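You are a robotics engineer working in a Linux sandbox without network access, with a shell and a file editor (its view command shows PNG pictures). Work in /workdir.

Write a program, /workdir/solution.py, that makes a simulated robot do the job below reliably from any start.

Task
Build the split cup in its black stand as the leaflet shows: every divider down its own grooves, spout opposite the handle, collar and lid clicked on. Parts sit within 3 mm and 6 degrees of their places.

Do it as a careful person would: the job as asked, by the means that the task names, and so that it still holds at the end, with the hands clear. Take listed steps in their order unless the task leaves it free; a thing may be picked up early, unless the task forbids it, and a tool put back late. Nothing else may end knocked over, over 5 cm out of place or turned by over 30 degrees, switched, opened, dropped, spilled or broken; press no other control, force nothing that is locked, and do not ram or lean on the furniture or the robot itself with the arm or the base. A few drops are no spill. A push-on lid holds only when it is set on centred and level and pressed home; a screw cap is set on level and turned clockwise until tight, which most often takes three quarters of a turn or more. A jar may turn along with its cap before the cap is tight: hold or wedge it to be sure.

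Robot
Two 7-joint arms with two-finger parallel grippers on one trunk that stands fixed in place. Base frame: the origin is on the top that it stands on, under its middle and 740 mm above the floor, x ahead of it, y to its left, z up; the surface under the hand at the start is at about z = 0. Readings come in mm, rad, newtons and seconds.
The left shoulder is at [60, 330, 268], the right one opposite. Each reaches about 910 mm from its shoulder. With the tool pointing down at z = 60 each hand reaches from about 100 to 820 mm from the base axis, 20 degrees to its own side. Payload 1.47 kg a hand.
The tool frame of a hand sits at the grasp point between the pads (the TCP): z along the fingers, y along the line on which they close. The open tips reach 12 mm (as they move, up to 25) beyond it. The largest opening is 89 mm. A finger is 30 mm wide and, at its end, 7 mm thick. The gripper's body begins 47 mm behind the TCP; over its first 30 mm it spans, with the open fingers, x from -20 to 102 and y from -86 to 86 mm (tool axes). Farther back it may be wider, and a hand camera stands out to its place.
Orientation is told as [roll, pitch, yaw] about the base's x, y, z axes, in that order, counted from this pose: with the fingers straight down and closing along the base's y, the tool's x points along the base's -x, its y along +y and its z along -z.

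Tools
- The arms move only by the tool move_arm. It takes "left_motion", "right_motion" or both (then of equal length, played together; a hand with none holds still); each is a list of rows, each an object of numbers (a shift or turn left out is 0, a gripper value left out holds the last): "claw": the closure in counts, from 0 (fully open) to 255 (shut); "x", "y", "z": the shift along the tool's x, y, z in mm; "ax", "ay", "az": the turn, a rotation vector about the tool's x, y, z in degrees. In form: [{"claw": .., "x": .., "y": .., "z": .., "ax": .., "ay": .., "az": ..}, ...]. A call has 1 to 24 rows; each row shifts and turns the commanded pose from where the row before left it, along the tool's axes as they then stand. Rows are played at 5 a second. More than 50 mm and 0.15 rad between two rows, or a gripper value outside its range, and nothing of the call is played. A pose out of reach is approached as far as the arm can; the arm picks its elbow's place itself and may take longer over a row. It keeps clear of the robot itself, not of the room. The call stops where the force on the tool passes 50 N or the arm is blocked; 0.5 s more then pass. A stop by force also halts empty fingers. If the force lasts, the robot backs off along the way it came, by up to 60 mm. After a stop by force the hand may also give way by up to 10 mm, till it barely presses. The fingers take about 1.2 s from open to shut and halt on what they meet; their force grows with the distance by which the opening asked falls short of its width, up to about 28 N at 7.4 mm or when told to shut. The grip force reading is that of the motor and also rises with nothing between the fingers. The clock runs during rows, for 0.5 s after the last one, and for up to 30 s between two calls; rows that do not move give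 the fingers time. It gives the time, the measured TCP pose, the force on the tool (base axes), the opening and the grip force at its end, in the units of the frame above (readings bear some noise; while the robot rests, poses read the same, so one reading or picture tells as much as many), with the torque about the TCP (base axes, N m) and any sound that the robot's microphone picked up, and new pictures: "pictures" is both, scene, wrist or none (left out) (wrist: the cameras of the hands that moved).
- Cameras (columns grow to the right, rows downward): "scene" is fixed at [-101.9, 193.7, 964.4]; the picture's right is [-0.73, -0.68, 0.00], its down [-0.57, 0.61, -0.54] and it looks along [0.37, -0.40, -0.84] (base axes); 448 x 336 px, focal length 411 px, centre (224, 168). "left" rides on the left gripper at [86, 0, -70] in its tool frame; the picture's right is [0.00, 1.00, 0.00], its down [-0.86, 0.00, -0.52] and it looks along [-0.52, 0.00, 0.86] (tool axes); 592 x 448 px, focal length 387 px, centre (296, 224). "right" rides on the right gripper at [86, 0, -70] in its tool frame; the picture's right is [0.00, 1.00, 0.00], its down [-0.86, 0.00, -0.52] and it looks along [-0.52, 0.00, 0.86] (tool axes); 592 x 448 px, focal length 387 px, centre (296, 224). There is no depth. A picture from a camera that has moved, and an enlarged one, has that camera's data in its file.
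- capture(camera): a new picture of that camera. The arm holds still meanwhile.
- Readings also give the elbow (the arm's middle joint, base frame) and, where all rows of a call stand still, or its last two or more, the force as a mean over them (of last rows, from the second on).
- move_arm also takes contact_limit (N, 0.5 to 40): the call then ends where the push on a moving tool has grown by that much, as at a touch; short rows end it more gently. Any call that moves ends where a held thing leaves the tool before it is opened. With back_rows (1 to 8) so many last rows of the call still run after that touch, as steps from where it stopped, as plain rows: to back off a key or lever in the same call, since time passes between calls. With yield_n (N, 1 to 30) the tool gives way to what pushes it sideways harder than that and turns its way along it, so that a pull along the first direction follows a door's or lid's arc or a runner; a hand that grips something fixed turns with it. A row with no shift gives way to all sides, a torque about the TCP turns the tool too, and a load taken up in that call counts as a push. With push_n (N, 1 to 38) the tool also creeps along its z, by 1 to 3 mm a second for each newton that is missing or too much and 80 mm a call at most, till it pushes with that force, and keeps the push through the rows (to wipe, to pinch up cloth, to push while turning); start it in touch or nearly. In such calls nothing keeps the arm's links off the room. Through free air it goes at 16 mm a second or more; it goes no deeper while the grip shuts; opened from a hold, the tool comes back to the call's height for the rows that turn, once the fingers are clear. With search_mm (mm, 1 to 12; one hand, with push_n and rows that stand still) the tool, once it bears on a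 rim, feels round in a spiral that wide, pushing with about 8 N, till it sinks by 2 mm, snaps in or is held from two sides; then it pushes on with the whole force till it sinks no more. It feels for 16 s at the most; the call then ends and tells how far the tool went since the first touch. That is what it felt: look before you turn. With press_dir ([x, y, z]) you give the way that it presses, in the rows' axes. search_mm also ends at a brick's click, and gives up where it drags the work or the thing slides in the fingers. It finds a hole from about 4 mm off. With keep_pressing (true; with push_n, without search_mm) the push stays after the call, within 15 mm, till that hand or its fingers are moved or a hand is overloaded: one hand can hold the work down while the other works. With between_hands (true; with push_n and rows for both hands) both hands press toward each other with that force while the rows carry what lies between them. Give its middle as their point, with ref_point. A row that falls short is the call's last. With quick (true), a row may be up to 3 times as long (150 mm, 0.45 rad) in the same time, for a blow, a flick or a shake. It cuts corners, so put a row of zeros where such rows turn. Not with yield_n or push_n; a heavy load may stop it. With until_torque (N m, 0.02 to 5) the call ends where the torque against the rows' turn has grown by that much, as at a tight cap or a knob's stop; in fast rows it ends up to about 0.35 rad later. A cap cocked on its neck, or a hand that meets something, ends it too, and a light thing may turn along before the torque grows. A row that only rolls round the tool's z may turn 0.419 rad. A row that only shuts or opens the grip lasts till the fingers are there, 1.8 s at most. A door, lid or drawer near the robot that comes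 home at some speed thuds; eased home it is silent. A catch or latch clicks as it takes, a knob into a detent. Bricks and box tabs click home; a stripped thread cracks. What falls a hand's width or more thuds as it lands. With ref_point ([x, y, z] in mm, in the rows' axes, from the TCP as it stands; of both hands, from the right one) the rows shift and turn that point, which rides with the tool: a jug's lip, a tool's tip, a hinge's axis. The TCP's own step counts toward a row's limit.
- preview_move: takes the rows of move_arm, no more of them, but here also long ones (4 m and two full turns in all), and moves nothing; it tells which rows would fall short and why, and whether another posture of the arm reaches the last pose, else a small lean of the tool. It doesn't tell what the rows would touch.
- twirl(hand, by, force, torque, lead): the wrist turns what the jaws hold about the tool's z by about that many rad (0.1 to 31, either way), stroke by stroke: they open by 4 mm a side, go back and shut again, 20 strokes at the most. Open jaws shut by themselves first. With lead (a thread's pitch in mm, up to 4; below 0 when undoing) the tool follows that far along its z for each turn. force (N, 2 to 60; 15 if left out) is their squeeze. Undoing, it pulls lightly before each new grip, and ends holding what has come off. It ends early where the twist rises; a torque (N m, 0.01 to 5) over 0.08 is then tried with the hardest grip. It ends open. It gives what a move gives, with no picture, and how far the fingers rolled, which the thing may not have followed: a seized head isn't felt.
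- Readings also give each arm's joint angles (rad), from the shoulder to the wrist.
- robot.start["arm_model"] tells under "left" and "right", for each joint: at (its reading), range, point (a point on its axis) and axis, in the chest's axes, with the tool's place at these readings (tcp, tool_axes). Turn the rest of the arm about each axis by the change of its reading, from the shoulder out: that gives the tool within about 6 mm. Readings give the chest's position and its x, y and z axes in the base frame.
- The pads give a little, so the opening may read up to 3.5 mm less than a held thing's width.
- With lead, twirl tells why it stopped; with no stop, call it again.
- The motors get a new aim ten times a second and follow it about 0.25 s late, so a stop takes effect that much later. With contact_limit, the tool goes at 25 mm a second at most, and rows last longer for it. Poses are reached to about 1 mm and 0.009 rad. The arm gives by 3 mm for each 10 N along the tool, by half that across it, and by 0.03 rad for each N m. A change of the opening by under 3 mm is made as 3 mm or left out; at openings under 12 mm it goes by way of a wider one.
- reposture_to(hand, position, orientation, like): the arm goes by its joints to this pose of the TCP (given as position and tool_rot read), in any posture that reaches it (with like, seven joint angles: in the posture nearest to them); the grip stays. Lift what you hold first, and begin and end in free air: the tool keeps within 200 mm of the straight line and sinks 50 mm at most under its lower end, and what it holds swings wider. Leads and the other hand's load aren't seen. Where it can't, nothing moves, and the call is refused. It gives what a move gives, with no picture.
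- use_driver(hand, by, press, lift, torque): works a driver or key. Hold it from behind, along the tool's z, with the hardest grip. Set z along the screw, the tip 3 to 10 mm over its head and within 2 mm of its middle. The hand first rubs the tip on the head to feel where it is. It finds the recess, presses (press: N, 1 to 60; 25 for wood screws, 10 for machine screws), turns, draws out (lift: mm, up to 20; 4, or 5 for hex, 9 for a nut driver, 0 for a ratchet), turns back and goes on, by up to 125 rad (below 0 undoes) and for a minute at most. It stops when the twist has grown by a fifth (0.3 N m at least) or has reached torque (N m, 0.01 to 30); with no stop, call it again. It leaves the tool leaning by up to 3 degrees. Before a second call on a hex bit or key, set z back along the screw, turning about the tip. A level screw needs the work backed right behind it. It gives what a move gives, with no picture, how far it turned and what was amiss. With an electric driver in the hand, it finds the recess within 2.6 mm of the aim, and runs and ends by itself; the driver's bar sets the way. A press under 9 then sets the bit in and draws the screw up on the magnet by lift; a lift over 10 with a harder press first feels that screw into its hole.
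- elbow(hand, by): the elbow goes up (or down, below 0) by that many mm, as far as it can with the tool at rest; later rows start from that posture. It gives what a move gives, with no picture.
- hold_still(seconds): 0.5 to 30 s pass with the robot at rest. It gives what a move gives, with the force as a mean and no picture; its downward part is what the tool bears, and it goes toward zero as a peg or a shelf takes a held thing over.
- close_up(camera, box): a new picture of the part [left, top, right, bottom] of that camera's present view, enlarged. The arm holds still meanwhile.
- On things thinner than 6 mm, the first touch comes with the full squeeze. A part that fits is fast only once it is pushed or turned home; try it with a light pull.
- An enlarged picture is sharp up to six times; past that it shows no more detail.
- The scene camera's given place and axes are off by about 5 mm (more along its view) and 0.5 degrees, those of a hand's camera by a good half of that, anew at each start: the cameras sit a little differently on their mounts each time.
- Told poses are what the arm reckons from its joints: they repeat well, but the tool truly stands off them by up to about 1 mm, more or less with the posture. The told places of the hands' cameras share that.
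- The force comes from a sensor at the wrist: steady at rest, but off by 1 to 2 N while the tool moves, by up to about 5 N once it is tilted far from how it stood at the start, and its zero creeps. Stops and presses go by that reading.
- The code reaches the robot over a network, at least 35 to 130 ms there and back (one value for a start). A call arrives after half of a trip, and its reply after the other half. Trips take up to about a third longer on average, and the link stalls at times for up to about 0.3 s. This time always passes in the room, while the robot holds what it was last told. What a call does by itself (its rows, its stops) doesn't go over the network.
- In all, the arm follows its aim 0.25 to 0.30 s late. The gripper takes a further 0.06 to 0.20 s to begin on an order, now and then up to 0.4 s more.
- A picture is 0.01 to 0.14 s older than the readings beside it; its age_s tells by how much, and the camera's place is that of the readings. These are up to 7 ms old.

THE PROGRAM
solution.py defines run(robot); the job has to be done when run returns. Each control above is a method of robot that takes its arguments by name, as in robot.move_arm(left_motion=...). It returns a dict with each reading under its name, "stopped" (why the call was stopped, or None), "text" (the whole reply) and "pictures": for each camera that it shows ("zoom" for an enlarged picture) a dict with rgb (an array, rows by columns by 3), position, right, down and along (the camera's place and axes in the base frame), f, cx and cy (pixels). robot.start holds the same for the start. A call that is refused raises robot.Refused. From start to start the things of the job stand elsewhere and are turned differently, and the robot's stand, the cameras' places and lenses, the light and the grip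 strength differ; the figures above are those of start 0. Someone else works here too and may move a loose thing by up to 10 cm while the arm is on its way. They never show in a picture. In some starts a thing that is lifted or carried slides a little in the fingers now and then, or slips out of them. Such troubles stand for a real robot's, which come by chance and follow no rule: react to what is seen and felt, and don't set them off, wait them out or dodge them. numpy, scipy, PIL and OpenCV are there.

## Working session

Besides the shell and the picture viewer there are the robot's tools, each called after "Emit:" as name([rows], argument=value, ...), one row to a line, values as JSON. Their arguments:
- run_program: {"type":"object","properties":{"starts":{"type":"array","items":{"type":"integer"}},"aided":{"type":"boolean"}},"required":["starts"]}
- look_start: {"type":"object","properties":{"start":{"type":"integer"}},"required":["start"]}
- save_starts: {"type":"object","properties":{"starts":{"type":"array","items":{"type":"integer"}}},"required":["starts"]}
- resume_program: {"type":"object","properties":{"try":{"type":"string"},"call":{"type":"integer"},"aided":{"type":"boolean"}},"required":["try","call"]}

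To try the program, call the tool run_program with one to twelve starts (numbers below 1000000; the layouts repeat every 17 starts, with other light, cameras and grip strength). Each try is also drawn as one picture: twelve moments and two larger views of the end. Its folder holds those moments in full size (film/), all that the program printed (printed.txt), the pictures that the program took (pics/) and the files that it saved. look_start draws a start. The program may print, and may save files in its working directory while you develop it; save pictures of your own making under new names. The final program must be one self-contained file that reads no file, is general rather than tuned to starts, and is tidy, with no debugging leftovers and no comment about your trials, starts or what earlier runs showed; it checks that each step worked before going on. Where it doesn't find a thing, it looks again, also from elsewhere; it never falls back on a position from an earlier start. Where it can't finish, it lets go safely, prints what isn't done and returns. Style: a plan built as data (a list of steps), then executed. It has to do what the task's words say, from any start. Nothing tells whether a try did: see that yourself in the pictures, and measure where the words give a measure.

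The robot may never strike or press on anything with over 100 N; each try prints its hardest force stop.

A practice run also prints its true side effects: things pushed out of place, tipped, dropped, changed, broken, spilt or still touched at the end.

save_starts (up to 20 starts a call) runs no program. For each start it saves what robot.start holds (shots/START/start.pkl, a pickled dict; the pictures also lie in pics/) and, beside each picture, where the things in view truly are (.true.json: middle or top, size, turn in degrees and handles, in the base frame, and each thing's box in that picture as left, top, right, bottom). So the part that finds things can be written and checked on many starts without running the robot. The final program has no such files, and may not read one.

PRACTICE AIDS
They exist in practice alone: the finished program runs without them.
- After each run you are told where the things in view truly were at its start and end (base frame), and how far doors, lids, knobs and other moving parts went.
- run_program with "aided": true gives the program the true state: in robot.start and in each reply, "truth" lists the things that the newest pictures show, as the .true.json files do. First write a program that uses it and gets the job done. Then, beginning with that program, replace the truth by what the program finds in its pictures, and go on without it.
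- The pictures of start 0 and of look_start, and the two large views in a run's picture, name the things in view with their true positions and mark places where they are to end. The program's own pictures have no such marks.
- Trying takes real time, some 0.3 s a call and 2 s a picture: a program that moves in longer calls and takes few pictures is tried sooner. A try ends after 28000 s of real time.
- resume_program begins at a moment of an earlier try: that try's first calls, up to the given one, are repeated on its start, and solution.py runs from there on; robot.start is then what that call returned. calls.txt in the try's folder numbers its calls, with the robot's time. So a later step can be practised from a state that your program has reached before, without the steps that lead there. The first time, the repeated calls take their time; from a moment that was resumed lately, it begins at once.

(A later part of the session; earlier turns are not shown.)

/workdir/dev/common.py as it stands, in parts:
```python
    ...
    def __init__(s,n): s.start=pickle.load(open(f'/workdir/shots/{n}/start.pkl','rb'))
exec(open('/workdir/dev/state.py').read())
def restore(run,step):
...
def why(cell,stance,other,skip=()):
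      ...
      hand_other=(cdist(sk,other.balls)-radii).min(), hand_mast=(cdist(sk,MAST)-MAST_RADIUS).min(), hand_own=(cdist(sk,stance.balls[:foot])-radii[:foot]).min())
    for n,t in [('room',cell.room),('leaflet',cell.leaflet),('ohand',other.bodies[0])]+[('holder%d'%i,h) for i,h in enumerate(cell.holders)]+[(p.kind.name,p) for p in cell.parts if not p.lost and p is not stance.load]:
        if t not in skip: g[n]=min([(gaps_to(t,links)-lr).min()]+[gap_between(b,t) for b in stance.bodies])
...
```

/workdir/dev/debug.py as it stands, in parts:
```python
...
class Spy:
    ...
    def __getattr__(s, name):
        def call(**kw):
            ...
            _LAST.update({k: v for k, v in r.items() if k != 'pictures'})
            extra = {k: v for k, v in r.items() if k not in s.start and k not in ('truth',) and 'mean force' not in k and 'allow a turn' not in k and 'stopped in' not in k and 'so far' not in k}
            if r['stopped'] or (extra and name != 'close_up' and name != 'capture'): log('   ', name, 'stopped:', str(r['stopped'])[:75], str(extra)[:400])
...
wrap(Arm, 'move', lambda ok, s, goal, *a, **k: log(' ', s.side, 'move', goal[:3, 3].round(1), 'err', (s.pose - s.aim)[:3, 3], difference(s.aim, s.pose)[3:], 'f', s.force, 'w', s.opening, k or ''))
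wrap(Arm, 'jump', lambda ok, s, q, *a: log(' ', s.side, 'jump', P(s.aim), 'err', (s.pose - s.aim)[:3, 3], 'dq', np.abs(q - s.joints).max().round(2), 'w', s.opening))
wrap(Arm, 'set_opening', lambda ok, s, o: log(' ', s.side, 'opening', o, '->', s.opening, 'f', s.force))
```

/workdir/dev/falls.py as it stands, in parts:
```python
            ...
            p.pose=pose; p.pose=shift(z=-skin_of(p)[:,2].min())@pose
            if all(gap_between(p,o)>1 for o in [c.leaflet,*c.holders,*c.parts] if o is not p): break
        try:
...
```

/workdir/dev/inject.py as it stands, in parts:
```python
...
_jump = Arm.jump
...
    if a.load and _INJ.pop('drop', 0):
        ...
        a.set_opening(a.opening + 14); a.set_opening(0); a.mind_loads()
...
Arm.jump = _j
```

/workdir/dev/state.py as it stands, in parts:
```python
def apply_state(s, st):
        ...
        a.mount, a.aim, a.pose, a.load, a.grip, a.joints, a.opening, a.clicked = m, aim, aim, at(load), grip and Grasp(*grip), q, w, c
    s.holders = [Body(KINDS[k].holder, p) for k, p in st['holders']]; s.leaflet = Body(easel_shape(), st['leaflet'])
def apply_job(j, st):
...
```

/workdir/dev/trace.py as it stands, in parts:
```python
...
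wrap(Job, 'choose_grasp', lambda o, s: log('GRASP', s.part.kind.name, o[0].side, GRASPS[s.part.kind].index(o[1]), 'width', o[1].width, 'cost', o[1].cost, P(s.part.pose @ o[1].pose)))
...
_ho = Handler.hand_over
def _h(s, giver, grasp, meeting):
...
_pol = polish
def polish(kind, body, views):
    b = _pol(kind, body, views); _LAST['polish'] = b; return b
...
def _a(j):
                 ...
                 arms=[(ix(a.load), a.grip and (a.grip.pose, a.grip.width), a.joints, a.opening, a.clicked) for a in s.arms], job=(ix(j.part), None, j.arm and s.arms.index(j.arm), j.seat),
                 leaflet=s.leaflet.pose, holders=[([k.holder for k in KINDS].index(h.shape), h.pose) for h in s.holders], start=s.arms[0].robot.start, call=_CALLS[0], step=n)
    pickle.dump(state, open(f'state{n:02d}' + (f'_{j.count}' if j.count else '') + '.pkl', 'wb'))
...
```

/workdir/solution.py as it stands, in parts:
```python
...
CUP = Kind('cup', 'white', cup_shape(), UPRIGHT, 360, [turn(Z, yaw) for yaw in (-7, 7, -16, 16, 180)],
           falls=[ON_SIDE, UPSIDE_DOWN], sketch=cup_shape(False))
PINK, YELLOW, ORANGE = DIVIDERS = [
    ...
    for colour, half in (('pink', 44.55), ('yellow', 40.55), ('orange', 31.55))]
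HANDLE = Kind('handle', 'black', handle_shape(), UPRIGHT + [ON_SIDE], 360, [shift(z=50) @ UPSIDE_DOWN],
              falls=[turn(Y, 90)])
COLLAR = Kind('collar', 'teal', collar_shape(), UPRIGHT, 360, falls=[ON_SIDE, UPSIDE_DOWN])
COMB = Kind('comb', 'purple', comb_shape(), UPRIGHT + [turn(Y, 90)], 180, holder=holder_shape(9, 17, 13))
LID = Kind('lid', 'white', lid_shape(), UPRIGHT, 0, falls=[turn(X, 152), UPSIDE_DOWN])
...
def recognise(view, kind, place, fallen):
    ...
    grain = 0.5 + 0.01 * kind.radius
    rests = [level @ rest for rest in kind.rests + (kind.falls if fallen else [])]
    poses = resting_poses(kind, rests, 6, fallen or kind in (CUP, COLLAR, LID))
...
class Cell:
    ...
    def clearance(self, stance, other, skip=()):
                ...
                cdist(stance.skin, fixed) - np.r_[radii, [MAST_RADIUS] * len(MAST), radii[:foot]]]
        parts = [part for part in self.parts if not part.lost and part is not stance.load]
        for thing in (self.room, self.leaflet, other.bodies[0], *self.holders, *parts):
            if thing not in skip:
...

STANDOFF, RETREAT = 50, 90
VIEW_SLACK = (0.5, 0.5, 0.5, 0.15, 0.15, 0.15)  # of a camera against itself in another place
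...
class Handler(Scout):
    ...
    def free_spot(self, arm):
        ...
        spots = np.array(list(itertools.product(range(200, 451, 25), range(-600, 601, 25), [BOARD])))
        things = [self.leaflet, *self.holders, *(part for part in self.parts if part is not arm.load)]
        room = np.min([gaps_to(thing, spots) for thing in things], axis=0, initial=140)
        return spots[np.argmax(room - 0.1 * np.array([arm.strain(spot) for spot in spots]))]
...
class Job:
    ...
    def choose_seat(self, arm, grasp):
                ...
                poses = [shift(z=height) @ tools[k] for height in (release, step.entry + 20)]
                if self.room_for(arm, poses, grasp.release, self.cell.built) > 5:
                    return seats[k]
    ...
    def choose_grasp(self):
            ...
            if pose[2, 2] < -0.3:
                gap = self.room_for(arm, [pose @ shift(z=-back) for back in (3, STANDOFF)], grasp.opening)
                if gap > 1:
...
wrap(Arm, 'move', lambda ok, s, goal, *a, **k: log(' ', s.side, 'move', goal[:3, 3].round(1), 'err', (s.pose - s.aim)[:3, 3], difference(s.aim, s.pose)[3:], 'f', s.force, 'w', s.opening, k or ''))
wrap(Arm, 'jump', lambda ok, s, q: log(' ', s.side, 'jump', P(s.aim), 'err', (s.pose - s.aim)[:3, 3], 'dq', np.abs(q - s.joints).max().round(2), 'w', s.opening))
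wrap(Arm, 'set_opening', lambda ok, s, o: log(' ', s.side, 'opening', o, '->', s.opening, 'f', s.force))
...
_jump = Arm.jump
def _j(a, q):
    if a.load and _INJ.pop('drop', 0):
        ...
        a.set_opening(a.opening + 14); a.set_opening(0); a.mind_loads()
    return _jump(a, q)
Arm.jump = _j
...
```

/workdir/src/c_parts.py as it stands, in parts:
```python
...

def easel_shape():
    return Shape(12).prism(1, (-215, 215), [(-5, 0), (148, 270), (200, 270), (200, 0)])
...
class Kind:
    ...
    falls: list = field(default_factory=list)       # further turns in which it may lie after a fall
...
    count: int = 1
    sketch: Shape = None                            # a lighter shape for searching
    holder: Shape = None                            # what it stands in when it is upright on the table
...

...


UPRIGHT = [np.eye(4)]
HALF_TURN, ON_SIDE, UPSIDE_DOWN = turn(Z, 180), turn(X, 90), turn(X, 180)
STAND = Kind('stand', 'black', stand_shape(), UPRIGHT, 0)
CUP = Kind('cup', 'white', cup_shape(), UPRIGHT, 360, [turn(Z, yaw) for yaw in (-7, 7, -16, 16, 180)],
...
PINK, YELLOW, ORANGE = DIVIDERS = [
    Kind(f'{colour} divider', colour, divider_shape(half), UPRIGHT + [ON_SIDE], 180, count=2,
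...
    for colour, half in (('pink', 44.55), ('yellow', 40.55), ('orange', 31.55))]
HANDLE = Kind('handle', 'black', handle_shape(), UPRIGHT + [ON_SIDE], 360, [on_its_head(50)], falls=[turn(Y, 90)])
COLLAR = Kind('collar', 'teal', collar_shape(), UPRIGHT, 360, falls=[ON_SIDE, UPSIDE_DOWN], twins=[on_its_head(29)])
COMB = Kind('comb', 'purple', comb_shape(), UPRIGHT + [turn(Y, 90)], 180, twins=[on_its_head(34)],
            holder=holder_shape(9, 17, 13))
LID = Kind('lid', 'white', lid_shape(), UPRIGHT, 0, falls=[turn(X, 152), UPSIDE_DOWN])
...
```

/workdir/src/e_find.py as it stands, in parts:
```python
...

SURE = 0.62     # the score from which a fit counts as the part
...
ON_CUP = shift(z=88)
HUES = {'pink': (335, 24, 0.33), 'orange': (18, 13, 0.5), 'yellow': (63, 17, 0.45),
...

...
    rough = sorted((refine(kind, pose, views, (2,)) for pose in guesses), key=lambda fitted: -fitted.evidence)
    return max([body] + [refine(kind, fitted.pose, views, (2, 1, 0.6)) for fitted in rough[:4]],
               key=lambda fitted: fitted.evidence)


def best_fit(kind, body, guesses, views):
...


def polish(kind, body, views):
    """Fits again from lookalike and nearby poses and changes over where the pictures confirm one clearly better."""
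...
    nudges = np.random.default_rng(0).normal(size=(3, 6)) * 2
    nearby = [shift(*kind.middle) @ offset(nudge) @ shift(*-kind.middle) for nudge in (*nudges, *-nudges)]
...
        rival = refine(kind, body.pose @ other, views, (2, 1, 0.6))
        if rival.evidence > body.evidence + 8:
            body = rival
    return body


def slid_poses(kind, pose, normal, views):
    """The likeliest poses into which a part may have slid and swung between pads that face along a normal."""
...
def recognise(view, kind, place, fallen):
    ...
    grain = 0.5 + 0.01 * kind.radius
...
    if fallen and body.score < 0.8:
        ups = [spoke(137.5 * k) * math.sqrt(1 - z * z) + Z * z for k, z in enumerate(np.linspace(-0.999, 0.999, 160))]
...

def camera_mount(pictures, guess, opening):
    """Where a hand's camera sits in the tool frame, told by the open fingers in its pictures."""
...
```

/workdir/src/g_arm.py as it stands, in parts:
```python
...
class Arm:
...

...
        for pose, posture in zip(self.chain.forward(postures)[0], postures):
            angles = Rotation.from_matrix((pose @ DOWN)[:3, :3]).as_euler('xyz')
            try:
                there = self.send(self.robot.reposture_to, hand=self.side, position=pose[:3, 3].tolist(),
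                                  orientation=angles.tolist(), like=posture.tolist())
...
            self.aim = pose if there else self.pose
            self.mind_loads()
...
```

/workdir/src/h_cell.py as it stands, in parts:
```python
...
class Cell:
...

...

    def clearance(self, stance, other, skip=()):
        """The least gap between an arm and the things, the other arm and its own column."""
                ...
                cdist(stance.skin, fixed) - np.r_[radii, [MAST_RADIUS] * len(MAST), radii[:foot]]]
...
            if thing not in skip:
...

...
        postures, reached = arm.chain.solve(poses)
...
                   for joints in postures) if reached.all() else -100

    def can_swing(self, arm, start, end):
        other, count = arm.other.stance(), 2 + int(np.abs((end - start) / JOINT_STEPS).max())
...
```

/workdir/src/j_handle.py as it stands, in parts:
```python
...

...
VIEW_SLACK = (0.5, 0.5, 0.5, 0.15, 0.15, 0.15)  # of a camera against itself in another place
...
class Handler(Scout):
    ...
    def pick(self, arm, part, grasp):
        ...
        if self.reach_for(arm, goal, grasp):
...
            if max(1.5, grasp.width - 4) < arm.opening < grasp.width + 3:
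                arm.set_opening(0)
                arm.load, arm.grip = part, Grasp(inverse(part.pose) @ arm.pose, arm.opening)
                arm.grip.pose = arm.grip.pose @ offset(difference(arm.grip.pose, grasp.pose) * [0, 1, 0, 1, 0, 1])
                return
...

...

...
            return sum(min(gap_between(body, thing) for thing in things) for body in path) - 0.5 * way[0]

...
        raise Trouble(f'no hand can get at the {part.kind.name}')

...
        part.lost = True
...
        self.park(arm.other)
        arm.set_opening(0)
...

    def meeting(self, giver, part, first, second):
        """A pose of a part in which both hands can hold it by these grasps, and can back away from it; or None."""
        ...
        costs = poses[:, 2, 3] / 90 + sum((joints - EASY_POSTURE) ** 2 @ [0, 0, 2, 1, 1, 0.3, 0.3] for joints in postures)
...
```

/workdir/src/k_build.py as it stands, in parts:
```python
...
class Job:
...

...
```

View /tmp/a.png

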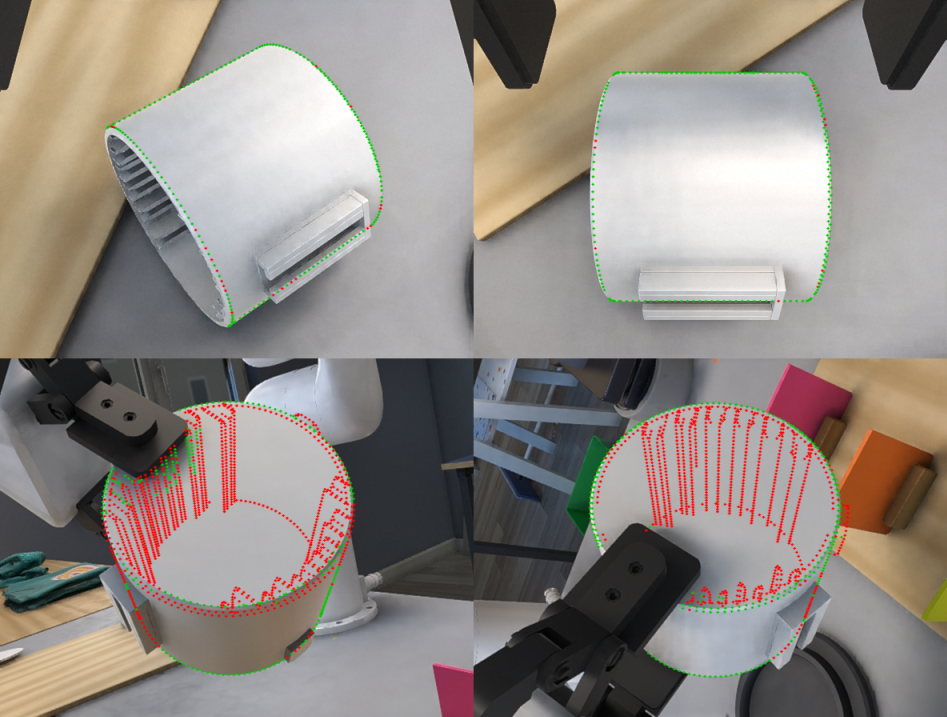

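```bash
cd /workdir && python3 - <<'E'
exec(open('dev/sub.py').read())
# recognition
sub('c_',"    count: int = 1\n","    twins: list = field(default_factory=list)       # poses with the same outline, to be told apart after a fall\n    count: int = 1\n")
sub('c_',"           falls=[ON_SIDE, UPSIDE_DOWN], sketch=cup_shape(False))","           falls=[ON_SIDE, UPSIDE_DOWN], sketch=cup_shape(False),\n           twins=[end @ turn(Z, yaw) for end in (*UPRIGHT, on_its_head(80)) for yaw in range(0, 360, 9)])")
sub('c_',"[shift(z=50) @ UPSIDE_DOWN],\n              falls=","[on_its_head(50)], falls=")
sub('c_',"         holder=holder_shape(24, 9, 19))","         twins=[on_its_head(75)], holder=holder_shape(24, 9, 19))")
sub('c_',"falls=[ON_SIDE, UPSIDE_DOWN])","falls=[ON_SIDE, UPSIDE_DOWN], twins=[on_its_head(29)])")
sub('c_',"180, holder=holder_shape(9, 17, 13))","180, twins=[on_its_head(34)],\n            holder=holder_shape(9, 17, 13))")
sub('c_',"UPRIGHT = [np.eye(4)]\n","def on_its_head(height):\n    return shift(z=height) @ UPSIDE_DOWN\n\n\nUPRIGHT = [np.eye(4)]\n")
swap('e_','def polish(','def slid_poses','''def best_of(kind, body, guesses, views):
    """The best of a fit and those from the likeliest guesses."""
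    rough = sorted((refine(kind, pose, views, (2,)) for pose in guesses), key=lambda fitted: -fitted.evidence)
    return max([body] + [refine(kind, fitted.pose, views, (2, 1, 0.6)) for fitted in rough[:4]],
               key=lambda fitted: fitted.evidence)


def best_fit(kind, body, guesses, views):
    return body if body.score > BEYOND_DOUBT else best_of(kind, body, guesses, views)


def polish(kind, body, views):
    """Fits again from lookalike and nearby poses and changes over where the pictures confirm one clearly better."""
    if body.pose[2, 2] < 0.9 and body.score > 0.5:
        body = best_of(kind, body, [body.pose @ twin for twin in kind.twins], views)
    nudges = np.random.default_rng(0).normal(size=(3, 6)) * 2
    nearby = [shift(*kind.middle) @ offset(nudge) @ shift(*-kind.middle) for nudge in (*nudges, *-nudges)]
    for other in kind.lookalikes + (nearby + kind.lookalikes if 0.3 < body.score < BEYOND_DOUBT else []):
        rival = refine(kind, body.pose @ other, views, (2, 1, 0.6))
        if rival.evidence > body.evidence + 8:
            body = rival
    return body


''')
sub('e_',"SURE = 0.62     # the score from which a fit counts as the part\n","SURE = 0.62     # the score from which a fit counts as the part\nBEYOND_DOUBT = 0.85\n")
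swap('e_',"    rests = [level @ rest for rest in kind.rests + (kind.falls","    if fallen and body.score < 0.8","""    ways = [resting_poses(kind, level @ rests, 6, fallen or kind in (CUP, COLLAR, LID))
            for rests in [kind.rests] + [[rest] for rest in kind.falls if fallen]]
    body = max((likeliest(view, kind, place, poses, grain, 3) for poses in ways), key=lambda fitted: fitted.evidence)
""")
# two-stage closing
sub('j_','''            arm.set_opening(0)
            if max(1.5, grasp.width - 4) < arm.opening < grasp.width + 3:
''','''            arm.set_opening(grasp.width - 9)
            if max(1.5, grasp.width - 4) < arm.opening < grasp.width + 3:
                arm.set_opening(0)
''')
# drag
sub('j_','    def meeting(','''    def choose_drag(self, part):
        """An arm, a pose that puts its shut fingertips on a part's edge, and a way from there toward free room."""
        things = [self.room, self.leaflet, *self.holders, *(other for other in self.parts if other is not part)]
        skin = skin_of(part)
        top = skin[skin[:, 2] > skin[:, 2].max() - 4]

        def room(way):
            path = (Body(part.shape, shift(*step) @ part.pose) for step in np.linspace(way, 0, 4, False))
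            return sum(min(gap_between(body, thing) for thing in things[1:]) for body in path) - 0.5 * way[0]

        ways = [DRAG * spoke(bearing) for bearing in range(0, 360, 20)]
        for way in sorted(ways, key=lambda way: -room(way) + self.dice.uniform(0, 15 * self.variety)):
            edge = top[np.argmax(top @ way)]
            spot = shift(*(edge + 12 * unit((part.middle - edge) * [1, 1, 0])))
            for tilt, yaw, arm in itertools.product((0, 25, 45), range(0, 360, 30), self.free_arms):
                tool = spot @ turn(Z, yaw) @ turn(Y, tilt) @ shift(z=tip_reach(0) + 0.3 * tilt) @ DOWN
                poses = [shift(*step) @ tool for step in (0 * Z, way, STANDOFF * Z)]
                if self.room_for(arm, poses, 0, [part, self.room]) > 3:
                    return arm, tool, way
        raise Trouble(f'no hand can get at the {part.kind.name}')

    def drag(self, part):
        """Draws a part that no hand can grasp toward free room, under the shut fingertips."""
        arm = self.handiest(part.middle)
        self.take_view(arm, shift(*part.middle), 260, range(0, 360, 40), skip=[part])
        self.sight(arm, part, [])
        part.lost = True
        arm, tool, way = self.choose_drag(part)
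        self.park(arm.other)
        arm.set_opening(0)
        self.travel(arm, shift(z=STANDOFF) @ tool)
        arm.move(shift(z=-30) @ tool, pace=2, contact_limit=4)
        for step in (-1.5 * Z, way, STANDOFF * Z):
            arm.move(shift(*step) @ arm.aim, pace=5, contact_limit=15)

    def meeting(''')
sub('j_',"things = [self.room, self.leaflet, *self.holders, *(other for other in self.parts if other is not part)]\n        skin","things = self.things_besides(part)\n        skin")
sub('j_',"things[1:]","things")
sub('j_','''        things = [self.leaflet, *self.holders, *(part for part in self.parts if part is not arm.load)]
        room = np.min([gaps_to(thing, spots) for thing in things], axis=0, initial=140)''','''        room = np.min([gaps_to(thing, spots) for thing in self.things_besides(arm.load)], axis=0, initial=140)''')
sub('j_',"STANDOFF, RETREAT = 50, 90","STANDOFF, RETREAT, DRAG = 50, 90, 70")
sub('h_','    def clearance(','''    def things_besides(self, part):
        """What is known to stand on the table, apart from one part."""
        return [self.leaflet, *self.holders, *(other for other in self.parts if not other.lost and other is not part)]

    def clearance(''')
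sub('h_','''        parts = [part for part in self.parts if not part.lost and part is not stance.load]
        for thing in (self.room, self.leaflet, other.bodies[0], *self.holders, *parts):''','''        for thing in (self.room, other.bodies[0], *self.things_besides(stance.load)):''')
sub('h_','    def can_swing(','''    def room_for(self, arm, poses, opening, skip):
        """The clearance of an empty hand at some poses, the other arm being parked; negative if out of reach."""
        postures, reached = arm.chain.solve(poses)
        return min(self.clearance(Stance(arm, joints, opening), arm.other.parked, skip)
                   for joints in postures) if reached.all() else -100

    def can_swing(''')
swap('k_','    def room_for(','    def release_height','')
sub('k_',"self.room_for(arm, poses, grasp.release, self.cell.built)","self.cell.room_for(arm, poses, grasp.release, [self.part, *self.cell.built])")
sub('k_',"gap = self.room_for(arm, [pose @ shift(z=-back) for back in (3, STANDOFF)], grasp.opening)","gap = cell.room_for(arm, [pose @ shift(z=-back) for back in (3, STANDOFF)], grasp.opening, [part])")
sub('k_','''            part.lost = True
            raise Trouble(f'no hand can get at''','''            cell.drag(part)
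            raise Trouble(f'no hand can get at''')
# retries
swap('k_','        for count in range(self.ATTEMPTS):','        for elsewhere in','''        setbacks = 0    # in a row, with the part in hand
        for count in range(self.ATTEMPTS):
            self.cell.variety = min(count, 4)
            try:
                if setbacks > 2 and not self.base.lost:
                    self.put_down()
                return self.attempt()
            except self.cell.mishaps as mishap:
                reason, setbacks = str(mishap), setbacks % 3 + 1 if self.holder else 0
''')
sub('j_',"        for k in sorted(np.flatnonzero(np.all(reached, axis=0)), key=costs.item):","        costs += self.dice.uniform(0, self.variety, len(costs))\n        for k in sorted(np.flatnonzero(np.all(reached, axis=0)), key=costs.item):")
swap('g_','    def jump(','            self.aim = pose if there','''    def jump(self, joints, stride=1.1):
        """Goes to a posture in swings of at most so many rad, shorter if need be; tells whether it got there."""
        postures = np.linspace(self.joints, joints, 2 + int(np.abs(joints - self.joints)[:6].max() / stride))[1:]
        for pose, posture in zip(self.chain.forward(postures)[0], postures):
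            angles = Rotation.from_matrix((pose @ DOWN)[:3, :3]).as_euler('xyz')
            try:
                there = self.send(self.robot.reposture_to, hand=self.side, position=pose[:3, 3].tolist(),
                                  orientation=angles.tolist(), like=posture.tolist())
            except self.robot.Refused:
                return stride > 0.5 and self.jump(joints, 0.3)
''')
sub('/workdir/dev/debug.py',"lambda ok, s, q:","lambda ok, s, q, *a:")
sub('/workdir/dev/debug.py',"'stopped in' not in k","'stopped in' not in k and 'so far' not in k")
sub('/workdir/dev/inject.py',"def _j(a, q):","def _j(a, q, *s):"); sub('/workdir/dev/inject.py',"return _jump(a, q)","return _jump(a, q, *s)")
sub('/workdir/dev/trace.py',"_ho = Handler.hand_over","wrap(Handler, 'choose_drag', lambda o, s, p: log('DRAG', o[0].side, P(o[1]), o[2]))\n_ho = Handler.hand_over")
E
grep -n -B2 -A6 "suppress(arm.robot.Refused)" src/h_cell.py | head -5; grep -c REFUSED runs/02[123]*/log.txt | grep -v ":0"
cat > /tmp/t.py <<'E'
exec(open('/workdir/dev/common.py').read())
if sys.argv[1]=='a':
  for f in ['023_start127/d017','023_start149/d018','023_start146/d018']:
    d=load(glob.glob(R+f+'*')[0]); t=time.time(); b=recognise(d['views'][0],CUP,d['place'],True); print(f,P(b.pose),round(b.score,2),round(b.evidence),round(time.time()-t))
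  for f in ['023_start146/d019','023_start146/d020']:
    d=load(glob.glob(R+f+'*')[0]); t=time.time(); b=polish(CUP,refine(CUP,d['pose'],d['views']),d['views']); print(f,P(b.pose),round(b.score,2),round(b.evidence),round(time.time()-t))
else:
  for run in sorted(glob.glob(R+'02[23]*')):
    out=[]
    for f in sorted(glob.glob(run+'/*sight*divider*')):
        d=load(f)
        if d['pose'][2,2]<.9:
            k=KIND[d['kind']]; a=refine(k,d['pose'],d['views'],(2,1,.6)); b=refine(k,d['pose']@k.twins[0],d['views'],(2,1,.6))
            if a.score>.62: out.append(round(a.evidence-b.evidence))
    fs=sorted(glob.glob(run+'/*pair_collar*'))
    print(run[-12:],out,fs and [t['tilt'] for t in pickle.load(open(fs[0],'rb'))['truth'] if 'divider' in t['name']])
E
python3 /tmp/t.py a > /tmp/o1 & python3 /tmp/t.py b; wait; cat /tmp/o1
```

```text
144-                    and self.in_sight(spot[:3, 3], (stance.tool @ arm.mount)[:3, 3], (stance, others[0]), skip)
145-                    and (route := self.route(arm, poses[k]))):
146:                with contextlib.suppress(arm.robot.Refused):
147-                    self.travel(arm, poses[k], route)
148-                    if arm.opening < 80:
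runs/023_start140/log.txt:6
runs/023_start142/log.txt:4
022_start119 [16, 23] [0, 0, 0, 0, 0, 0]
022_start122 [7, 11, 12, 19, 6, 5] [0, 0, 0, 0, 0, 0]
022_start126 [] [0, 0, 0, 3, 0, 13]
022_start127 [] []
022_start130 [11, 34, 16, 18] [0, 0, 0, 0, 0, 0]
022_start134 [7, 9, 11, 17, 7, 10, 7, 13, 9, 26] [0, 0, 0, 90, 0, 0]
023_start127 [] []
023_start134 [10, 23, 11, 7, 9, 15, 12, 30, 10, 18, 11, 13] [0, 0, 0, 0, 0, 0]
023_start140 [9, 27, 5, 12, 11, 26, 12, 10, 11, 14] [0, 0, 0, 0, 0, 0]
023_start142 [-9, -17, 0, -8, 9, 21, 9, 12, 9, 24, 16, 14, 9, 21, 9, 20, 15, 26, 8, 30, 18, 31, 11, 14] [0, 90, 0, 0, 0, 180]
023_start146 [] []
023_start149 [10, 28, 8, 12, 11, 32, 9, 23, 5, 9] [90, 0, 0, 0, 0, 0]
023_start127/d017 [ 290.7 -282.5   -0.6] yaw -145.3 z[-0. -0.  1.] 0.87 589 11
023_start149/d018 [ 356.1 -297.8   -0.6] yaw -14.2 z[ 0. -0.  1.] 0.9 651 14
023_start146/d018 [ 343.4 -326.2   49.8] yaw 47.8 z[ 0.74 -0.67  0.  ] 0.7 192 23
023_start146/d019 [ 343.1 -326.4   49.1] yaw 47.8 z[ 0.74 -0.67  0.  ] 0.84 403 5
023_start146/d020 [ 401.9 -380.    49.3] yaw -132.1 z[-0.74  0.67 -0.  ] 0.95 273 5
```

```bash
cd /workdir && python3 - <<'E'
exec(open('dev/sub.py').read())
sub('c_',"range(0, 360, 9)])","range(0, 360, 6)])")
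sub('g_',"                return stride > 0.5 and self.jump(joints, 0.3)\n","                if stride < 1:\n                    raise\n                return self.jump(joints, 0.3)\n")
E
grep "REFUSED" runs/023_start140/log.txt | sed 's/\([0-9]\.[0-9]\)[0-9]*/\1/g; s/REFUSED reposture_to//' | cut -c1-190 | head -3
echo "LAST_STEP=4; MAX_TRIES=4" > /tmp/l.py; python3 dev/resume.py 023_start142 4_5 /tmp/l.py; for s in "023_start134 7_1" "023_start149 3_2" "023_start149 10_1" "023_start146 0_1"; do set -- $s; python3 -c "
import pickle; n,_,k='$2'.partition('_'); print('$s',pickle.load(open(f'runs/$1/state{int(n):02d}_{k}.pkl','rb'))['call'])"; done
```

```text
[559 878s 836r]  {'hand': 'left', 'position': [443.9, 113.4, 254.0], 'orientation': [-2.3, -0.9, 0.1], 'like': [-0.1, 0.6, 0.1, 1.8, 1.2, 2.1, it found no way there; nothing moved
[560 878s 836r]  {'hand': 'left', 'position': [456.1, 104.5, 256.0], 'orientation': [-2.9, -1.1, 0.8], 'like': [-0.1, 0.7, 0.1, 1.8, 1.2, 2.1 it found no way there; nothing moved
[561 878s 837r]  {'hand': 'left', 'position': [499.6, 92.2, 233.4], 'orientation': [2.0, -0.4, 2.4], 'like': [-0.1, 0.8, 0.2, 1.6, 1.3, 2.0, -0 it found no way there; nothing moved
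2018 solution.py
023_start142 call 416
023_start134 7_1 425
023_start149 3_2 250
023_start149 10_1 651
023_start146 0_1 67
```

Emit:
resume_program(try="023_start142", call=416, aided=true)

```text
start 142: the program ran to its end; ended at 758 s after 45 calls; force stops 1, the hardest at 50 N; side effects: none; picture: runs/024_start142/film.png
truly, at the start (base frame, mm): cup stand middle [374.0, -246.0, 11.0], turned 7.0 degrees; split cup middle [372.0, -440.0, 49.0], turned -93.0 degrees; cup divider middle [423.0, 158.0, 47.0], turned -95.0 degrees; cup divider middle [232.0, 47.0, 47.0], turned -95.0 degrees; cup divider middle [244.0, 174.0, 47.0], turned -95.0 degrees; cup divider middle [412.0, 30.0, 47.0], turned -95.0 degrees; cup divider middle [322.0, 38.0, 47.0], turned -95.0 degrees; cup divider middle [334.0, 166.0, 47.0], turned -95.0 degrees; cup handle middle [333.0, -75.0, 25.0], turned -178.0 degrees; spout comb middle [209.0, -445.0, 26.0], turned 8.0 degrees; spout collar middle [276.0, -639.0, 24.0], turned -107.0 degrees; cup lid middle [494.0, -637.0, 23.0], turned 45.0 degrees; parts board middle [327.0, 102.0, 14.0], turned -95.0 degrees; split cup leaflet middle [622.0, -251.0, 133.0], turned -87.0 degrees; parts board middle [330.0, -518.0, 11.0], turned -82.0 degrees
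truly, at the end (base frame, mm): cup stand middle [374.0, -246.0, 11.0], turned 7.0 degrees; split cup middle [378.0, -247.0, 52.0], turned -1.0 degrees; cup divider middle [374.0, -252.0, 54.0], turned 179.0 degrees; cup divider middle [374.0, -239.0, 54.0], turned -1.0 degrees; cup divider middle [374.0, -264.0, 54.0], turned -1.0 degrees; cup divider middle [419.0, 45.0, 47.0], turned -92.0 degrees; cup divider middle [331.0, 48.0, 47.0], turned -92.0 degrees; cup divider middle [375.0, -277.0, 54.0], turned 179.0 degrees; cup handle middle [333.0, -75.0, 25.0], turned -178.0 degrees; spout comb middle [209.0, -445.0, 26.0], turned 8.0 degrees; spout collar middle [276.0, -639.0, 24.0], turned -107.0 degrees; cup lid middle [494.0, -637.0, 23.0], turned 45.0 degrees; parts board middle [330.0, -518.0, 11.0], turned -82.0 degrees
```

```bash
cd /workdir && python3 dev/tr2.py 024; grep -c REFUSED runs/024*/log.txt; echo "LAST_STEP=7; MAX_TRIES=5" > /tmp/l.py; python3 dev/resume.py 023_start134 7_1 /tmp/l.py
```

```text
## 024_start142 [461 758s 491r] END s4 H
1
2018 solution.py
023_start134 call 425
```

Emit:
resume_program(try="023_start134", call=425, aided=true)

```text
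start 134: the program ran to its end; ended at 802 s after 78 calls; force stops 0; side effects: none; picture: runs/025_start134/film.png
truly, at the start (base frame, mm): cup stand middle [357.0, -208.0, 11.0], turned -25.0 degrees; split cup middle [376.0, -456.0, 49.0], turned -50.0 degrees; cup divider middle [431.0, 161.0, 47.0], turned -90.0 degrees; cup divider middle [252.0, 32.0, 47.0], turned -90.0 degrees; cup divider middle [251.0, 160.0, 47.0], turned -90.0 degrees; cup divider middle [432.0, 33.0, 47.0], turned -90.0 degrees; cup divider middle [342.0, 32.0, 47.0], turned -90.0 degrees; cup divider middle [341.0, 160.0, 47.0], turned -90.0 degrees; cup handle middle [324.0, -335.0, 25.0], turned 34.0 degrees; spout comb middle [221.0, -446.0, 26.0], turned 5.0 degrees; spout collar middle [231.0, -549.0, 24.0], turned 101.0 degrees; cup lid middle [430.0, -622.0, 25.0], turned 61.0 degrees; parts board middle [340.0, 96.0, 14.0], turned -90.0 degrees; split cup leaflet middle [618.0, -216.0, 133.0], turned -92.0 degrees; parts board middle [338.0, -527.0, 11.0], turned -85.0 degrees
truly, at the end (base frame, mm): cup stand middle [357.0, -208.0, 11.0], turned -25.0 degrees; split cup middle [362.0, -210.0, 52.0], turned -1.0 degrees; cup divider middle [358.0, -215.0, 54.0], turned -1.0 degrees; cup divider middle [358.0, -202.0, 54.0], turned 179.0 degrees; cup divider middle [358.0, -190.0, 54.0], turned -1.0 degrees; cup divider middle [358.0, -228.0, 54.0], turned -1.0 degrees; cup divider middle [358.0, -240.0, 54.0], turned -1.0 degrees; cup divider middle [359.0, -178.0, 54.0], turned 179.0 degrees; cup handle middle [432.0, -210.0, 55.0], turned -1.0 degrees; spout comb middle [221.0, -446.0, 26.0], turned 5.0 degrees; spout collar middle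 [231.0, -549.0, 24.0], turned 101.0 degrees; cup lid middle [430.0, -622.0, 25.0], turned 61.0 degrees; parts board middle [338.0, -527.0, 11.0], turned -85.0 degrees
```

```bash
cd /workdir && python3 dev/tr2.py 025; sh dev/brief.sh 025_start134 DRAG 10 | cut -c1-150; echo "LAST_STEP=3; MAX_TRIES=5" > /tmp/l.py; python3 dev/resume.py 023_start149 3_2 /tmp/l.py
```

```text
## 025_start134 [503 802s 509r] END s7 drag nohand H
[434] DRAG right [ 474.1 -235. 36.6] yaw -150.0 z[ 0. 0. -1.] [-35. -60.62 0. ]
[435] right opening 0 -> 0.0 f [0.3 0.2 0.3]
[438] move_arm stopped: stopped in row 17 (right hand): 
[438] right move [ 474.1 -235. 6.6] f [0.8 0.3 0.7] w 0.0 {'pace': 2, 'contact_limit': 4}
[439] right move [ 474.1 -235. 37. ] f [1.4 0.2 2.5] w 0.0 {'pace': 5, 'contact_limit': 15}
[440] right move [ 439.1 -295.6 37. ] f [1. 0.7 2.9] w 0.0 {'pace': 5, 'contact_limit': 15}
[441] right move [ 439.1 -295.6 87. ] f [0.1 0.2 0.1] w 0.0 {'pace': 5, 'contact_limit': 15}
[441] TROUBLE Trouble('no hand can get at the handle') <- fetch choose_grasp
[442] truth (453, -280, 7, 96, 90)
[442] =========== STEP 7 handle attempt 1
2018 solution.py
023_start149 call 250
```

Emit:
resume_program(try="023_start149", call=250, aided=true)

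```text
start 149: the program ran to its end; ended at 619 s after 84 calls; force stops 0; side effects: none; picture: runs/026_start149/film.png
truly, at the start (base frame, mm): cup stand middle [344.0, -161.0, 11.0], turned -38.0 degrees; split cup middle [392.0, -378.0, 46.0], turned -6.0 degrees; cup divider middle [434.0, 159.0, 47.0], turned -91.0 degrees; cup divider middle [252.0, 34.0, 47.0], turned -91.0 degrees; cup divider middle [254.0, 162.0, 47.0], turned -91.0 degrees; cup divider middle [432.0, 31.0, 47.0], turned -91.0 degrees; cup divider middle [342.0, 32.0, 47.0], turned -91.0 degrees; cup divider middle [344.0, 160.0, 47.0], turned -91.0 degrees; cup handle middle [291.0, -330.0, 25.0], turned 162.0 degrees; spout collar middle [225.0, -555.0, 24.0], turned -97.0 degrees; cup lid middle [383.0, -675.0, 23.0], turned -116.0 degrees; parts board middle [342.0, 96.0, 14.0], turned -91.0 degrees; parts board middle [325.0, -530.0, 11.0], turned -91.0 degrees; split cup leaflet middle [614.0, -253.0, 133.0], turned -86.0 degrees
truly, at the end (base frame, mm): cup stand middle [344.0, -161.0, 11.0], turned -38.0 degrees; split cup middle [348.0, -163.0, 52.0], turned 0.0 degrees; cup divider middle [407.0, 20.0, 2.0], turned 180.0 degrees; cup divider middle [229.0, 120.0, 47.0], turned -87.0 degrees; cup divider middle [344.0, -181.0, 54.0], turned 0.0 degrees; cup divider middle [409.0, 128.0, 47.0], turned -87.0 degrees; cup divider middle [319.0, 126.0, 47.0], turned -87.0 degrees; cup handle middle [291.0, -330.0, 25.0], turned 162.0 degrees; spout collar middle [225.0, -555.0, 24.0], turned -97.0 degrees; cup lid middle [383.0, -675.0, 23.0], turned -116.0 degrees; parts board middle [314.0, 190.0, 14.0], turned -87.0 degrees; split cup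 leaflet middle [614.0, -253.0, 133.0], turned -86.0 degrees
        ^^^^^^^^^^^^^^^^^^^^^^^^^^^^^
RuntimeError: dev cap
```

```bash
cd /workdir && python3 dev/tr2.py 026; sh dev/brief.sh 026_start149 DRAG 10 | cut -c1-150
```

```text
## 026_start149  s3 drag nohand drag nohand miss other other other
[259] DRAG left [415.8 -65.2 22. ] yaw 180.0 z[ 0. 0. -1.] [-35. 60.62 0. ]
[263] left opening 0 -> 0.0 f [0.8 0.4 0.4]
[267] move_arm stopped: stopped in row 16 (left hand): 
[267] left move [415.8 -65.2 -8. ] f [0.6 0.9 2. ] w 0.0 {'pace': 2, 'contact_limit': 4}
[268] left move [415.8 -65.2 26. ] f [0.6 0.8 3. ] w 0.0 {'pace': 5, 'contact_limit': 15}
[269] left move [380.8 -4.6 26. ] f [ 2.1 -2.5 2.9] w 0.0 {'pace': 5, 'contact_limit': 15}
[270] left move [380.8 -4.6 76. ] f [0.4 0.4 0.3] w 0.0 {'pace': 5, 'contact_limit': 15}
[270] TROUBLE Trouble('no hand can get at the pink divider') <- fetch choose_grasp
[271] truth (418, -41, 2, -179, 90) (240, 67, 47, -90, 3)
[271] =========== STEP 3 pink divider attempt 1
```

```bash
cd /workdir && cat > /tmp/t.py <<'E'
exec(open('/workdir/dev/common.py').read())
for n in (0,2,4,5,6,7,12,14):
    ts={}
    for f in glob.glob(f'/workdir/shots/{n}/pics/*.true.json'):
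        d=json.load(open(f)); d=d if isinstance(d,list) else d.get('things',d)
        for t in d: ts[(t['name'],tuple(t.get('centre',())))]=t
    for b in ts.values():
        if 'board' in b['name']:
            B=shift(*b['centre'][:2])@turn(Z,b['yaw']+90)
            print(n,b['size'],[(t['name'][-4:],*carry(inverse(B),t['centre'])[:2].round().astype(int).tolist(),round(t['yaw']-b['yaw'])) for t in ts.values() if ('comb' in t['name'] or 'divider' in t['name'] and n<3) and norm(np.subtract(t['centre'],b['centre']))<200])
E
python3 /tmp/t.py; grep -n "holder" src/[c-j]*.py | cut -c1-150
```

```text
0 [260.0, 280.0, 21.0] [('comb', -109, 90, 90)]
0 [260.0, 280.0, 27.0] [('ider', 91, 64, 0), ('ider', -89, -64, 0), ('ider', -89, 64, 0), ('ider', 91, -64, 0), ('ider', 1, -64, 0), ('ider', 1, 64, 0)]
2 [260.0, 280.0, 27.0] [('ider', 91, 64, 0), ('ider', -89, -64, 0), ('ider', -89, 64, 0), ('ider', 91, -64, 0), ('ider', 1, -64, 0), ('ider', 1, 64, 0)]
2 [260.0, 280.0, 21.0] [('comb', -110, 90, 90)]
4 [260.0, 280.0, 21.0] [('comb', -111, 89, 90)]
4 [260.0, 280.0, 27.0] []
5 [260.0, 280.0, 27.0] []
5 [260.0, 280.0, 21.0] [('comb', -109, 91, 90)]
6 [260.0, 280.0, 21.0] [('comb', -110, 89, 90)]
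6 [260.0, 280.0, 27.0] []
7 [260.0, 280.0, 27.0] []
7 [260.0, 280.0, 21.0] [('comb', -110, 90, 90)]
12 [260.0, 280.0, 27.0] []
12 [260.0, 280.0, 21.0] [('comb', -110, 90, 90)]
14 [260.0, 280.0, 21.0] [('comb', -109, 91, 90)]
14 [260.0, 280.0, 27.0] []
src/c_parts.py:116:def holder_shape(xs, ys, height):
src/c_parts.py:144:    holder: Shape = None                            # what it stands in when it is upright on the table
src/c_parts.py:152:        if self.holder:
src/c_parts.py:153:            self.stowed.blocks = np.vstack([self.shape.blocks, self.holder.blocks])
src/c_parts.py:158:    def in_holder(self, pose):
src/c_parts.py:159:        return self.holder is not None and pose[2, 2] > 0.95 and pose[2, 3] < 25
src/c_parts.py:174:         twins=[on_its_head(75)], holder=holder_shape(24, 9, 19))
src/c_parts.py:179:            holder=holder_shape(9, 17, 13))
src/e_find.py:110:        shape = kind.stowed if kind.in_holder(pose) else kind.sketch
src/e_find.py:142:    body = Body(kind.stowed if kind.in_holder(pose) else kind.shape, pose, kind.slack(6, 4, 4, 8))
src/h_cell.py:43:        self.parts, self.holders = [], []
src/h_cell.py:64:        return [self.leaflet, *self.holders, *(other for other in self.parts if not other.lost and other is not part)]
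src/i_scout.py:68:                        if kind.in_holder(body.pose):
src/i_scout.py:69:                            self.holders.append(Body(kind.holder, body.pose))
```

```bash
cd /workdir && python3 - <<'E'
exec(open('dev/sub.py').read())
swap('c_','def holder_shape(','def easel_shape','''class Board(Shape):
    """A wooden board with holders, between whose cheeks plates stand."""

    def __init__(self, size, places, yaw):
        super().__init__(6)
        self.holder = Shape(6).box((-size[0] / 2, size[0] / 2), (-size[1] / 2, size[1] / 2), (0, size[2]))
        self.seats = [shift(x, y, BOARD) @ turn(Z, yaw) for x, y in places]
        self.box((-140, 140), (-130, 130), (0, BOARD))
        for seat in self.seats:
            self.join(self.holder, seat)


''')
sub('c_',"    holder: Shape = None                            # what it stands in when it is upright on the table","    board: Board = None                             # what holds it upright at first")
sub('c_',"        if self.holder:\n","        if self.board:\n")
sub('c_',"self.shape.blocks, self.holder.blocks","self.shape.blocks, self.board.holder.blocks")
sub('c_',"return self.holder is not None","return self.board is not None")
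sub('c_',"holder=holder_shape(24, 9, 19))","board=DIVIDER_BOARD)")
sub('c_',"holder=holder_shape(9, 17, 13))","board=Board((18, 34, 13), [(-110, 90)], 0))")
sub('c_',"STAND = Kind(","DIVIDER_BOARD = Board((48, 18, 19), itertools.product((-90, 0, 90), (-64, 64)), 90)\nSTAND = Kind(")
sub('h_',"self.parts, self.holders = [], []","self.parts, self.boards = [], {}")
sub('h_',"        return [self.leaflet, *self.holders, *(other for other in self.parts if not other.lost and other is not part)]",
"        parts = [other for other in self.parts if not other.lost and other is not part]\n        return [self.leaflet, *self.boards.values(), *parts]")
sub('i_','''                        if kind.in_holder(body.pose):
                            self.holders.append(Body(kind.holder, body.pose))
''','''                        if kind.in_holder(body.pose) and (board := find_board(kind.board, body.pose, views)):
                            self.boards[kind.board] = board
''')
sub('e_','def camera_mount(','''def find_board(board, standing, views):
    """The board in one of whose holders a plate is standing, or None."""
    level = shift(*standing[:2, 3], BOARD) @ turn(Z, heading(standing[:3, 0]))
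    poses = [level @ turn(Z, yaw) @ inverse(seat) for seat in board.seats for yaw in (0, 180)]
    ratings = np.zeros(len(poses))
    for matcher in (Matcher(view, 'any', 0.5) for view in views if view.shows(level[:3, 3])):
        ratings = np.maximum(ratings, [matcher.slide(board, pose, 0 * Z, 10)[0] for pose in poses])
    print(np.sort(ratings)[::-1][:3],end='')
    return Body(board, poses[ratings.argmax()]) if ratings.max() > 0.33 else None


def camera_mount(''')
swap('j_','    def choose_drag(','    def drag(','''    def open_grasps(self, part, at):
        """The ways in which a hand could take a part that lay in some pose, as (arm, grasp, clearance)."""
        for arm, grasp in itertools.product(self.arms, GRASPS[part.kind]):
            pose = at @ grasp.pose
            if pose[2, 2] < -0.3:
                gap = self.room_for(arm, [pose @ shift(z=-back) for back in (3, STANDOFF)], grasp.opening, [part])
                if gap > 1:
                    yield arm, grasp, gap

    def drag_ways(self, part):
        """The ways along which a part can slide; first those after which a hand can take it, and with most room."""
        def room(way):
            return min(gap_between(Body(part.shape, shift(*way) @ part.pose), thing)
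                       for thing in self.things_besides(part))

        def merit(way):
            graspable = any(gap > 4 for _, _, gap in self.open_grasps(part, shift(*way) @ part.pose))
            return graspable, room(way) + self.dice.uniform(0, 5 * self.variety)

        ways = [length * spoke(bearing) for length in (30, 70, 140) for bearing in range(0, 360, 20)]
        least = min(2, room(0 * Z)) - 1
        free = [way for way in ways if all(room(step) > least for step in np.linspace(way, 0, 6, False))]
        return sorted(free, key=merit, reverse=True)

    def choose_drag(self, part):
        """An arm, a pose that puts its shut fingertips on a part's leading edge, and the way from there."""
        skin = skin_of(part)
        top = skin[skin[:, 2] > skin[:, 2].max() - 4]
        for way in self.drag_ways(part):
            edge = top[np.argmax(top @ way)]
            spot = shift(*(edge + 12 * unit((part.middle - edge) * [1, 1, 0])))
            for tilt, yaw, arm in itertools.product((0, 25, 45), range(0, 360, 30), self.arms):
                tool = spot @ turn(Z, yaw) @ turn(Y, tilt) @ shift(z=tip_reach(0) + 0.3 * tilt) @ DOWN
                if self.room_for(arm, [shift(*step + 6 * Z) @ tool for step in (0, way, STANDOFF * Z)], 0, [part]) > 3:
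                    return arm, tool, way
        raise Trouble(f'no hand can get at the {part.kind.name}')

''')
swap('k_','        for arm, grasp in itertools.product(cell.arms, GRASPS[part.kind]):','        if not choices:','''        for arm, grasp, gap in cell.open_grasps(part, part.pose):
            pose = part.pose @ grasp.pose
            effort = 0.1 * arm.strain(pose[:3, 3]) + 5 * abs(arm.chain.solve(pose)[0][0, 6])
            doubt = 8 * max(0, 12 - gap) + 30 * self.tried[arm, grasp] + 25 * self.tried[grasp.site]
            choices.append((grasp.cost + angle_between(pose[:3, 2], -Z) + effort + doubt, arm, grasp))
''')
sub('j_','def merit(way)','def promise(way)'); sub('j_','key=merit, reverse','key=promise, reverse')
sub('/workdir/dev/trace.py',"holders=[([k.holder for k in KINDS].index(h.shape), h.pose) for h in s.holders]","boards=[([k.board for k in KINDS].index(h.shape), h.pose) for h in s.boards.values()]")
sub('/workdir/dev/trace.py',"_ho = Handler.hand_over","wrap(None, 'find_board', lambda b, *a: log('board', b and P(b.pose)))\n_ho = Handler.hand_over")
sub('/workdir/dev/state.py',"s.holders = [Body(KINDS[k].holder, p) for k, p in st['holders']]","s.boards = {KINDS[k].board: Body(KINDS[k].board, p) for k, p in st['boards']}")
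sub('/workdir/dev/common.py',"cell.holders","cell.boards.values()")
sub('/workdir/dev/falls.py',"*c.holders","*c.boards.values()")
E
cat > /tmp/t.py <<'E'
exec(open('/workdir/dev/common.py').read())
for run in sorted(glob.glob(R+'02[13]*')):
    views=load(glob.glob(run+'/*wide*')[0])['views']; st=pickle.load(open(run+'/state00.pkl','rb')); bs={}
    print(run[-3:],end=' ')
    for k,p in st['holders'][::6]:
        b=find_board(KINDS[k].board,p,views); print(b and b.pose[:2,3].round(),end=' '); bs[KINDS[k].board]=(k,b.pose)
    print()
    for f in glob.glob(run+'/state*.pkl'):
        st=pickle.load(open(f,'rb')); st['boards']=list(bs.values()); pickle.dump(st,open(f,'wb'))
E
python3 /tmp/t.py; sed -i '/print(np.sort(ratings)/d' src/e_find.py
```

```text
103 [0.66 0.66 0.39][352. 101.] [0.56 0.19][ 310. -526.] 
104 [0.64 0.64 0.39][358. 101.] [0.54 0.18][ 323. -522.] 
106 [0.73 0.71 0.42][339.  97.] [0.64 0.15][ 334. -531.] 
107 [0.69 0.69 0.39][358. 100.] [0.59 0.18][ 311. -475.] 
108 [0.72 0.71 0.39][327. 103.] [0.65 0.2 ][ 330. -518.] 
112 [0.69 0.69 0.39][357. 100.] [0.64 0.2 ][ 322. -532.] 
115 [0.71 0.7  0.39][342.  97.] [0.6  0.16][ 325. -530.] 
116 [0.68 0.68 0.38][358. 101.] [0.58 0.15][ 309. -551.] 
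117 [0.73 0.71 0.37][340.  97.] [0.65 0.2 ][ 338. -526.] 
118 [0.67 0.66 0.39][356. 103.] [0.59 0.24][ 339. -483.] 
127 [0.72 0.72 0.4 ][333.  97.] [0.62 0.16][ 359. -520.] 
134 [0.68 0.67 0.36][340.  97.] [0.64 0.2 ][ 339. -527.] 
140 [0.73 0.71 0.36][339.  96.] [0.63 0.15][ 334. -532.] 
142 [0.72 0.71 0.4 ][325. 104.] [0.64 0.18][ 332. -518.] 
146 [0.67 0.66 0.39][358. 100.] [0.61 0.22][ 322. -533.] 
149 [0.69 0.68 0.44][342.  96.] [0.58 0.19][ 328. -529.] 
```

```bash
cd /workdir && sed -i 's/ratings.max() > 0.33/ratings.max() > 0.45/' src/e_find.py; grep "sight\|recog" runs/026_start149/log.txt | grep -v TROUBLE | tail -7 | sed 's/  */ /g' | cut -c1-140; echo "LAST_STEP=3; MAX_TRIES=5" > /tmp/l.py; python3 dev/resume.py 023_start149 3_2 /tmp/l.py
```

```text
[300 558s 307r] recognise pink divider [410. 21. 6.] -> [406.9 56.6 1.7] yaw 0.1 z[ 0. -1. -0.03] score 0.88 79 d008_rec_pink_divider.pkl
[306 575s 316r] sight pink divider [ 0.06 -1.84 -1.28 -3.62 0.02 -0.56] [0.89] d009_sight_pink_divider.pkl
[310 582s 320r] sight pink divider [ 0.39 0.06 0.36 -0.05 -0.2 0.36] [0.89 0.88] d010_sight_pink_divider.pkl
[319 594s 328r] sight pink divider [ 0.76 -0.08 -0.58 2.18 -0.01 -0.27] [0.9] d011_sight_pink_divider.pkl
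[323 601s 332r] sight pink divider [ 0.32 0.81 75.84 179.73 -0.34 -0.03] [0.88 0.78] d012_sight_pink_divider.pkl
[327 606s 336r] sight pink divider [ -0.71 0.65 75.95 -179.8 0.33 -0.18] [0.9] d013_sight_pink_divider.pkl
[333 618s 346r] sight pink divider [ 1.38 -1.11 77.67 176.75 0.23 0.22] [0.98] d014_sight_pink_divider.pkl
2051 solution.py
023_start149 call 250
```

```bash
cd /workdir && python3 - <<'E'
exec(open('dev/sub.py').read())
swap('e_','def best_of(','def slid_poses','''def better(body, rival):
    """Of two fits the first, unless the pictures confirm the second clearly better."""
    return rival if rival.evidence > body.evidence + 5 else body


def best_of(kind, body, guesses, views):
    """The best of a fit and those from the likeliest guesses."""
    rough = sorted((refine(kind, pose, views, (2,)) for pose in guesses), key=lambda fitted: -fitted.evidence)
    for fitted in rough[:4]:
        body = better(body, refine(kind, fitted.pose, views, (2, 1, 0.6)))
    return body


def best_fit(kind, body, guesses, views):
    return body if body.score > BEYOND_DOUBT else best_of(kind, body, guesses, views)


def polish(kind, body, views):
    """Fits again from poses that look much the same, and from nearby ones if the fit leaves a doubt."""
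    if body.pose[2, 2] < 0.9 and body.score > 0.5:
        body = best_of(kind, body, [body.pose @ twin for twin in kind.twins], views)
    nudges = np.random.default_rng(0).normal(size=(3, 6)) * 2
    nearby = [shift(*kind.middle) @ offset(nudge) @ shift(*-kind.middle) for nudge in (*nudges, *-nudges)]
    for other in kind.lookalikes + (nearby + kind.lookalikes if 0.3 < body.score < BEYOND_DOUBT else []):
        body = better(body, refine(kind, body.pose @ other, views, (2, 1, 0.6)))
    return body


''')
sub('c_',"twins=[on_its_head(75)], board","lookalikes=[on_its_head(75)], board")
sub('c_',"180, twins=[on_its_head(34)],","180, [on_its_head(34)],")
E
python3 dev/resume.py 023_start149 3_2 /tmp/l.py
```

```text
2055 solution.py
023_start149 call 250
```

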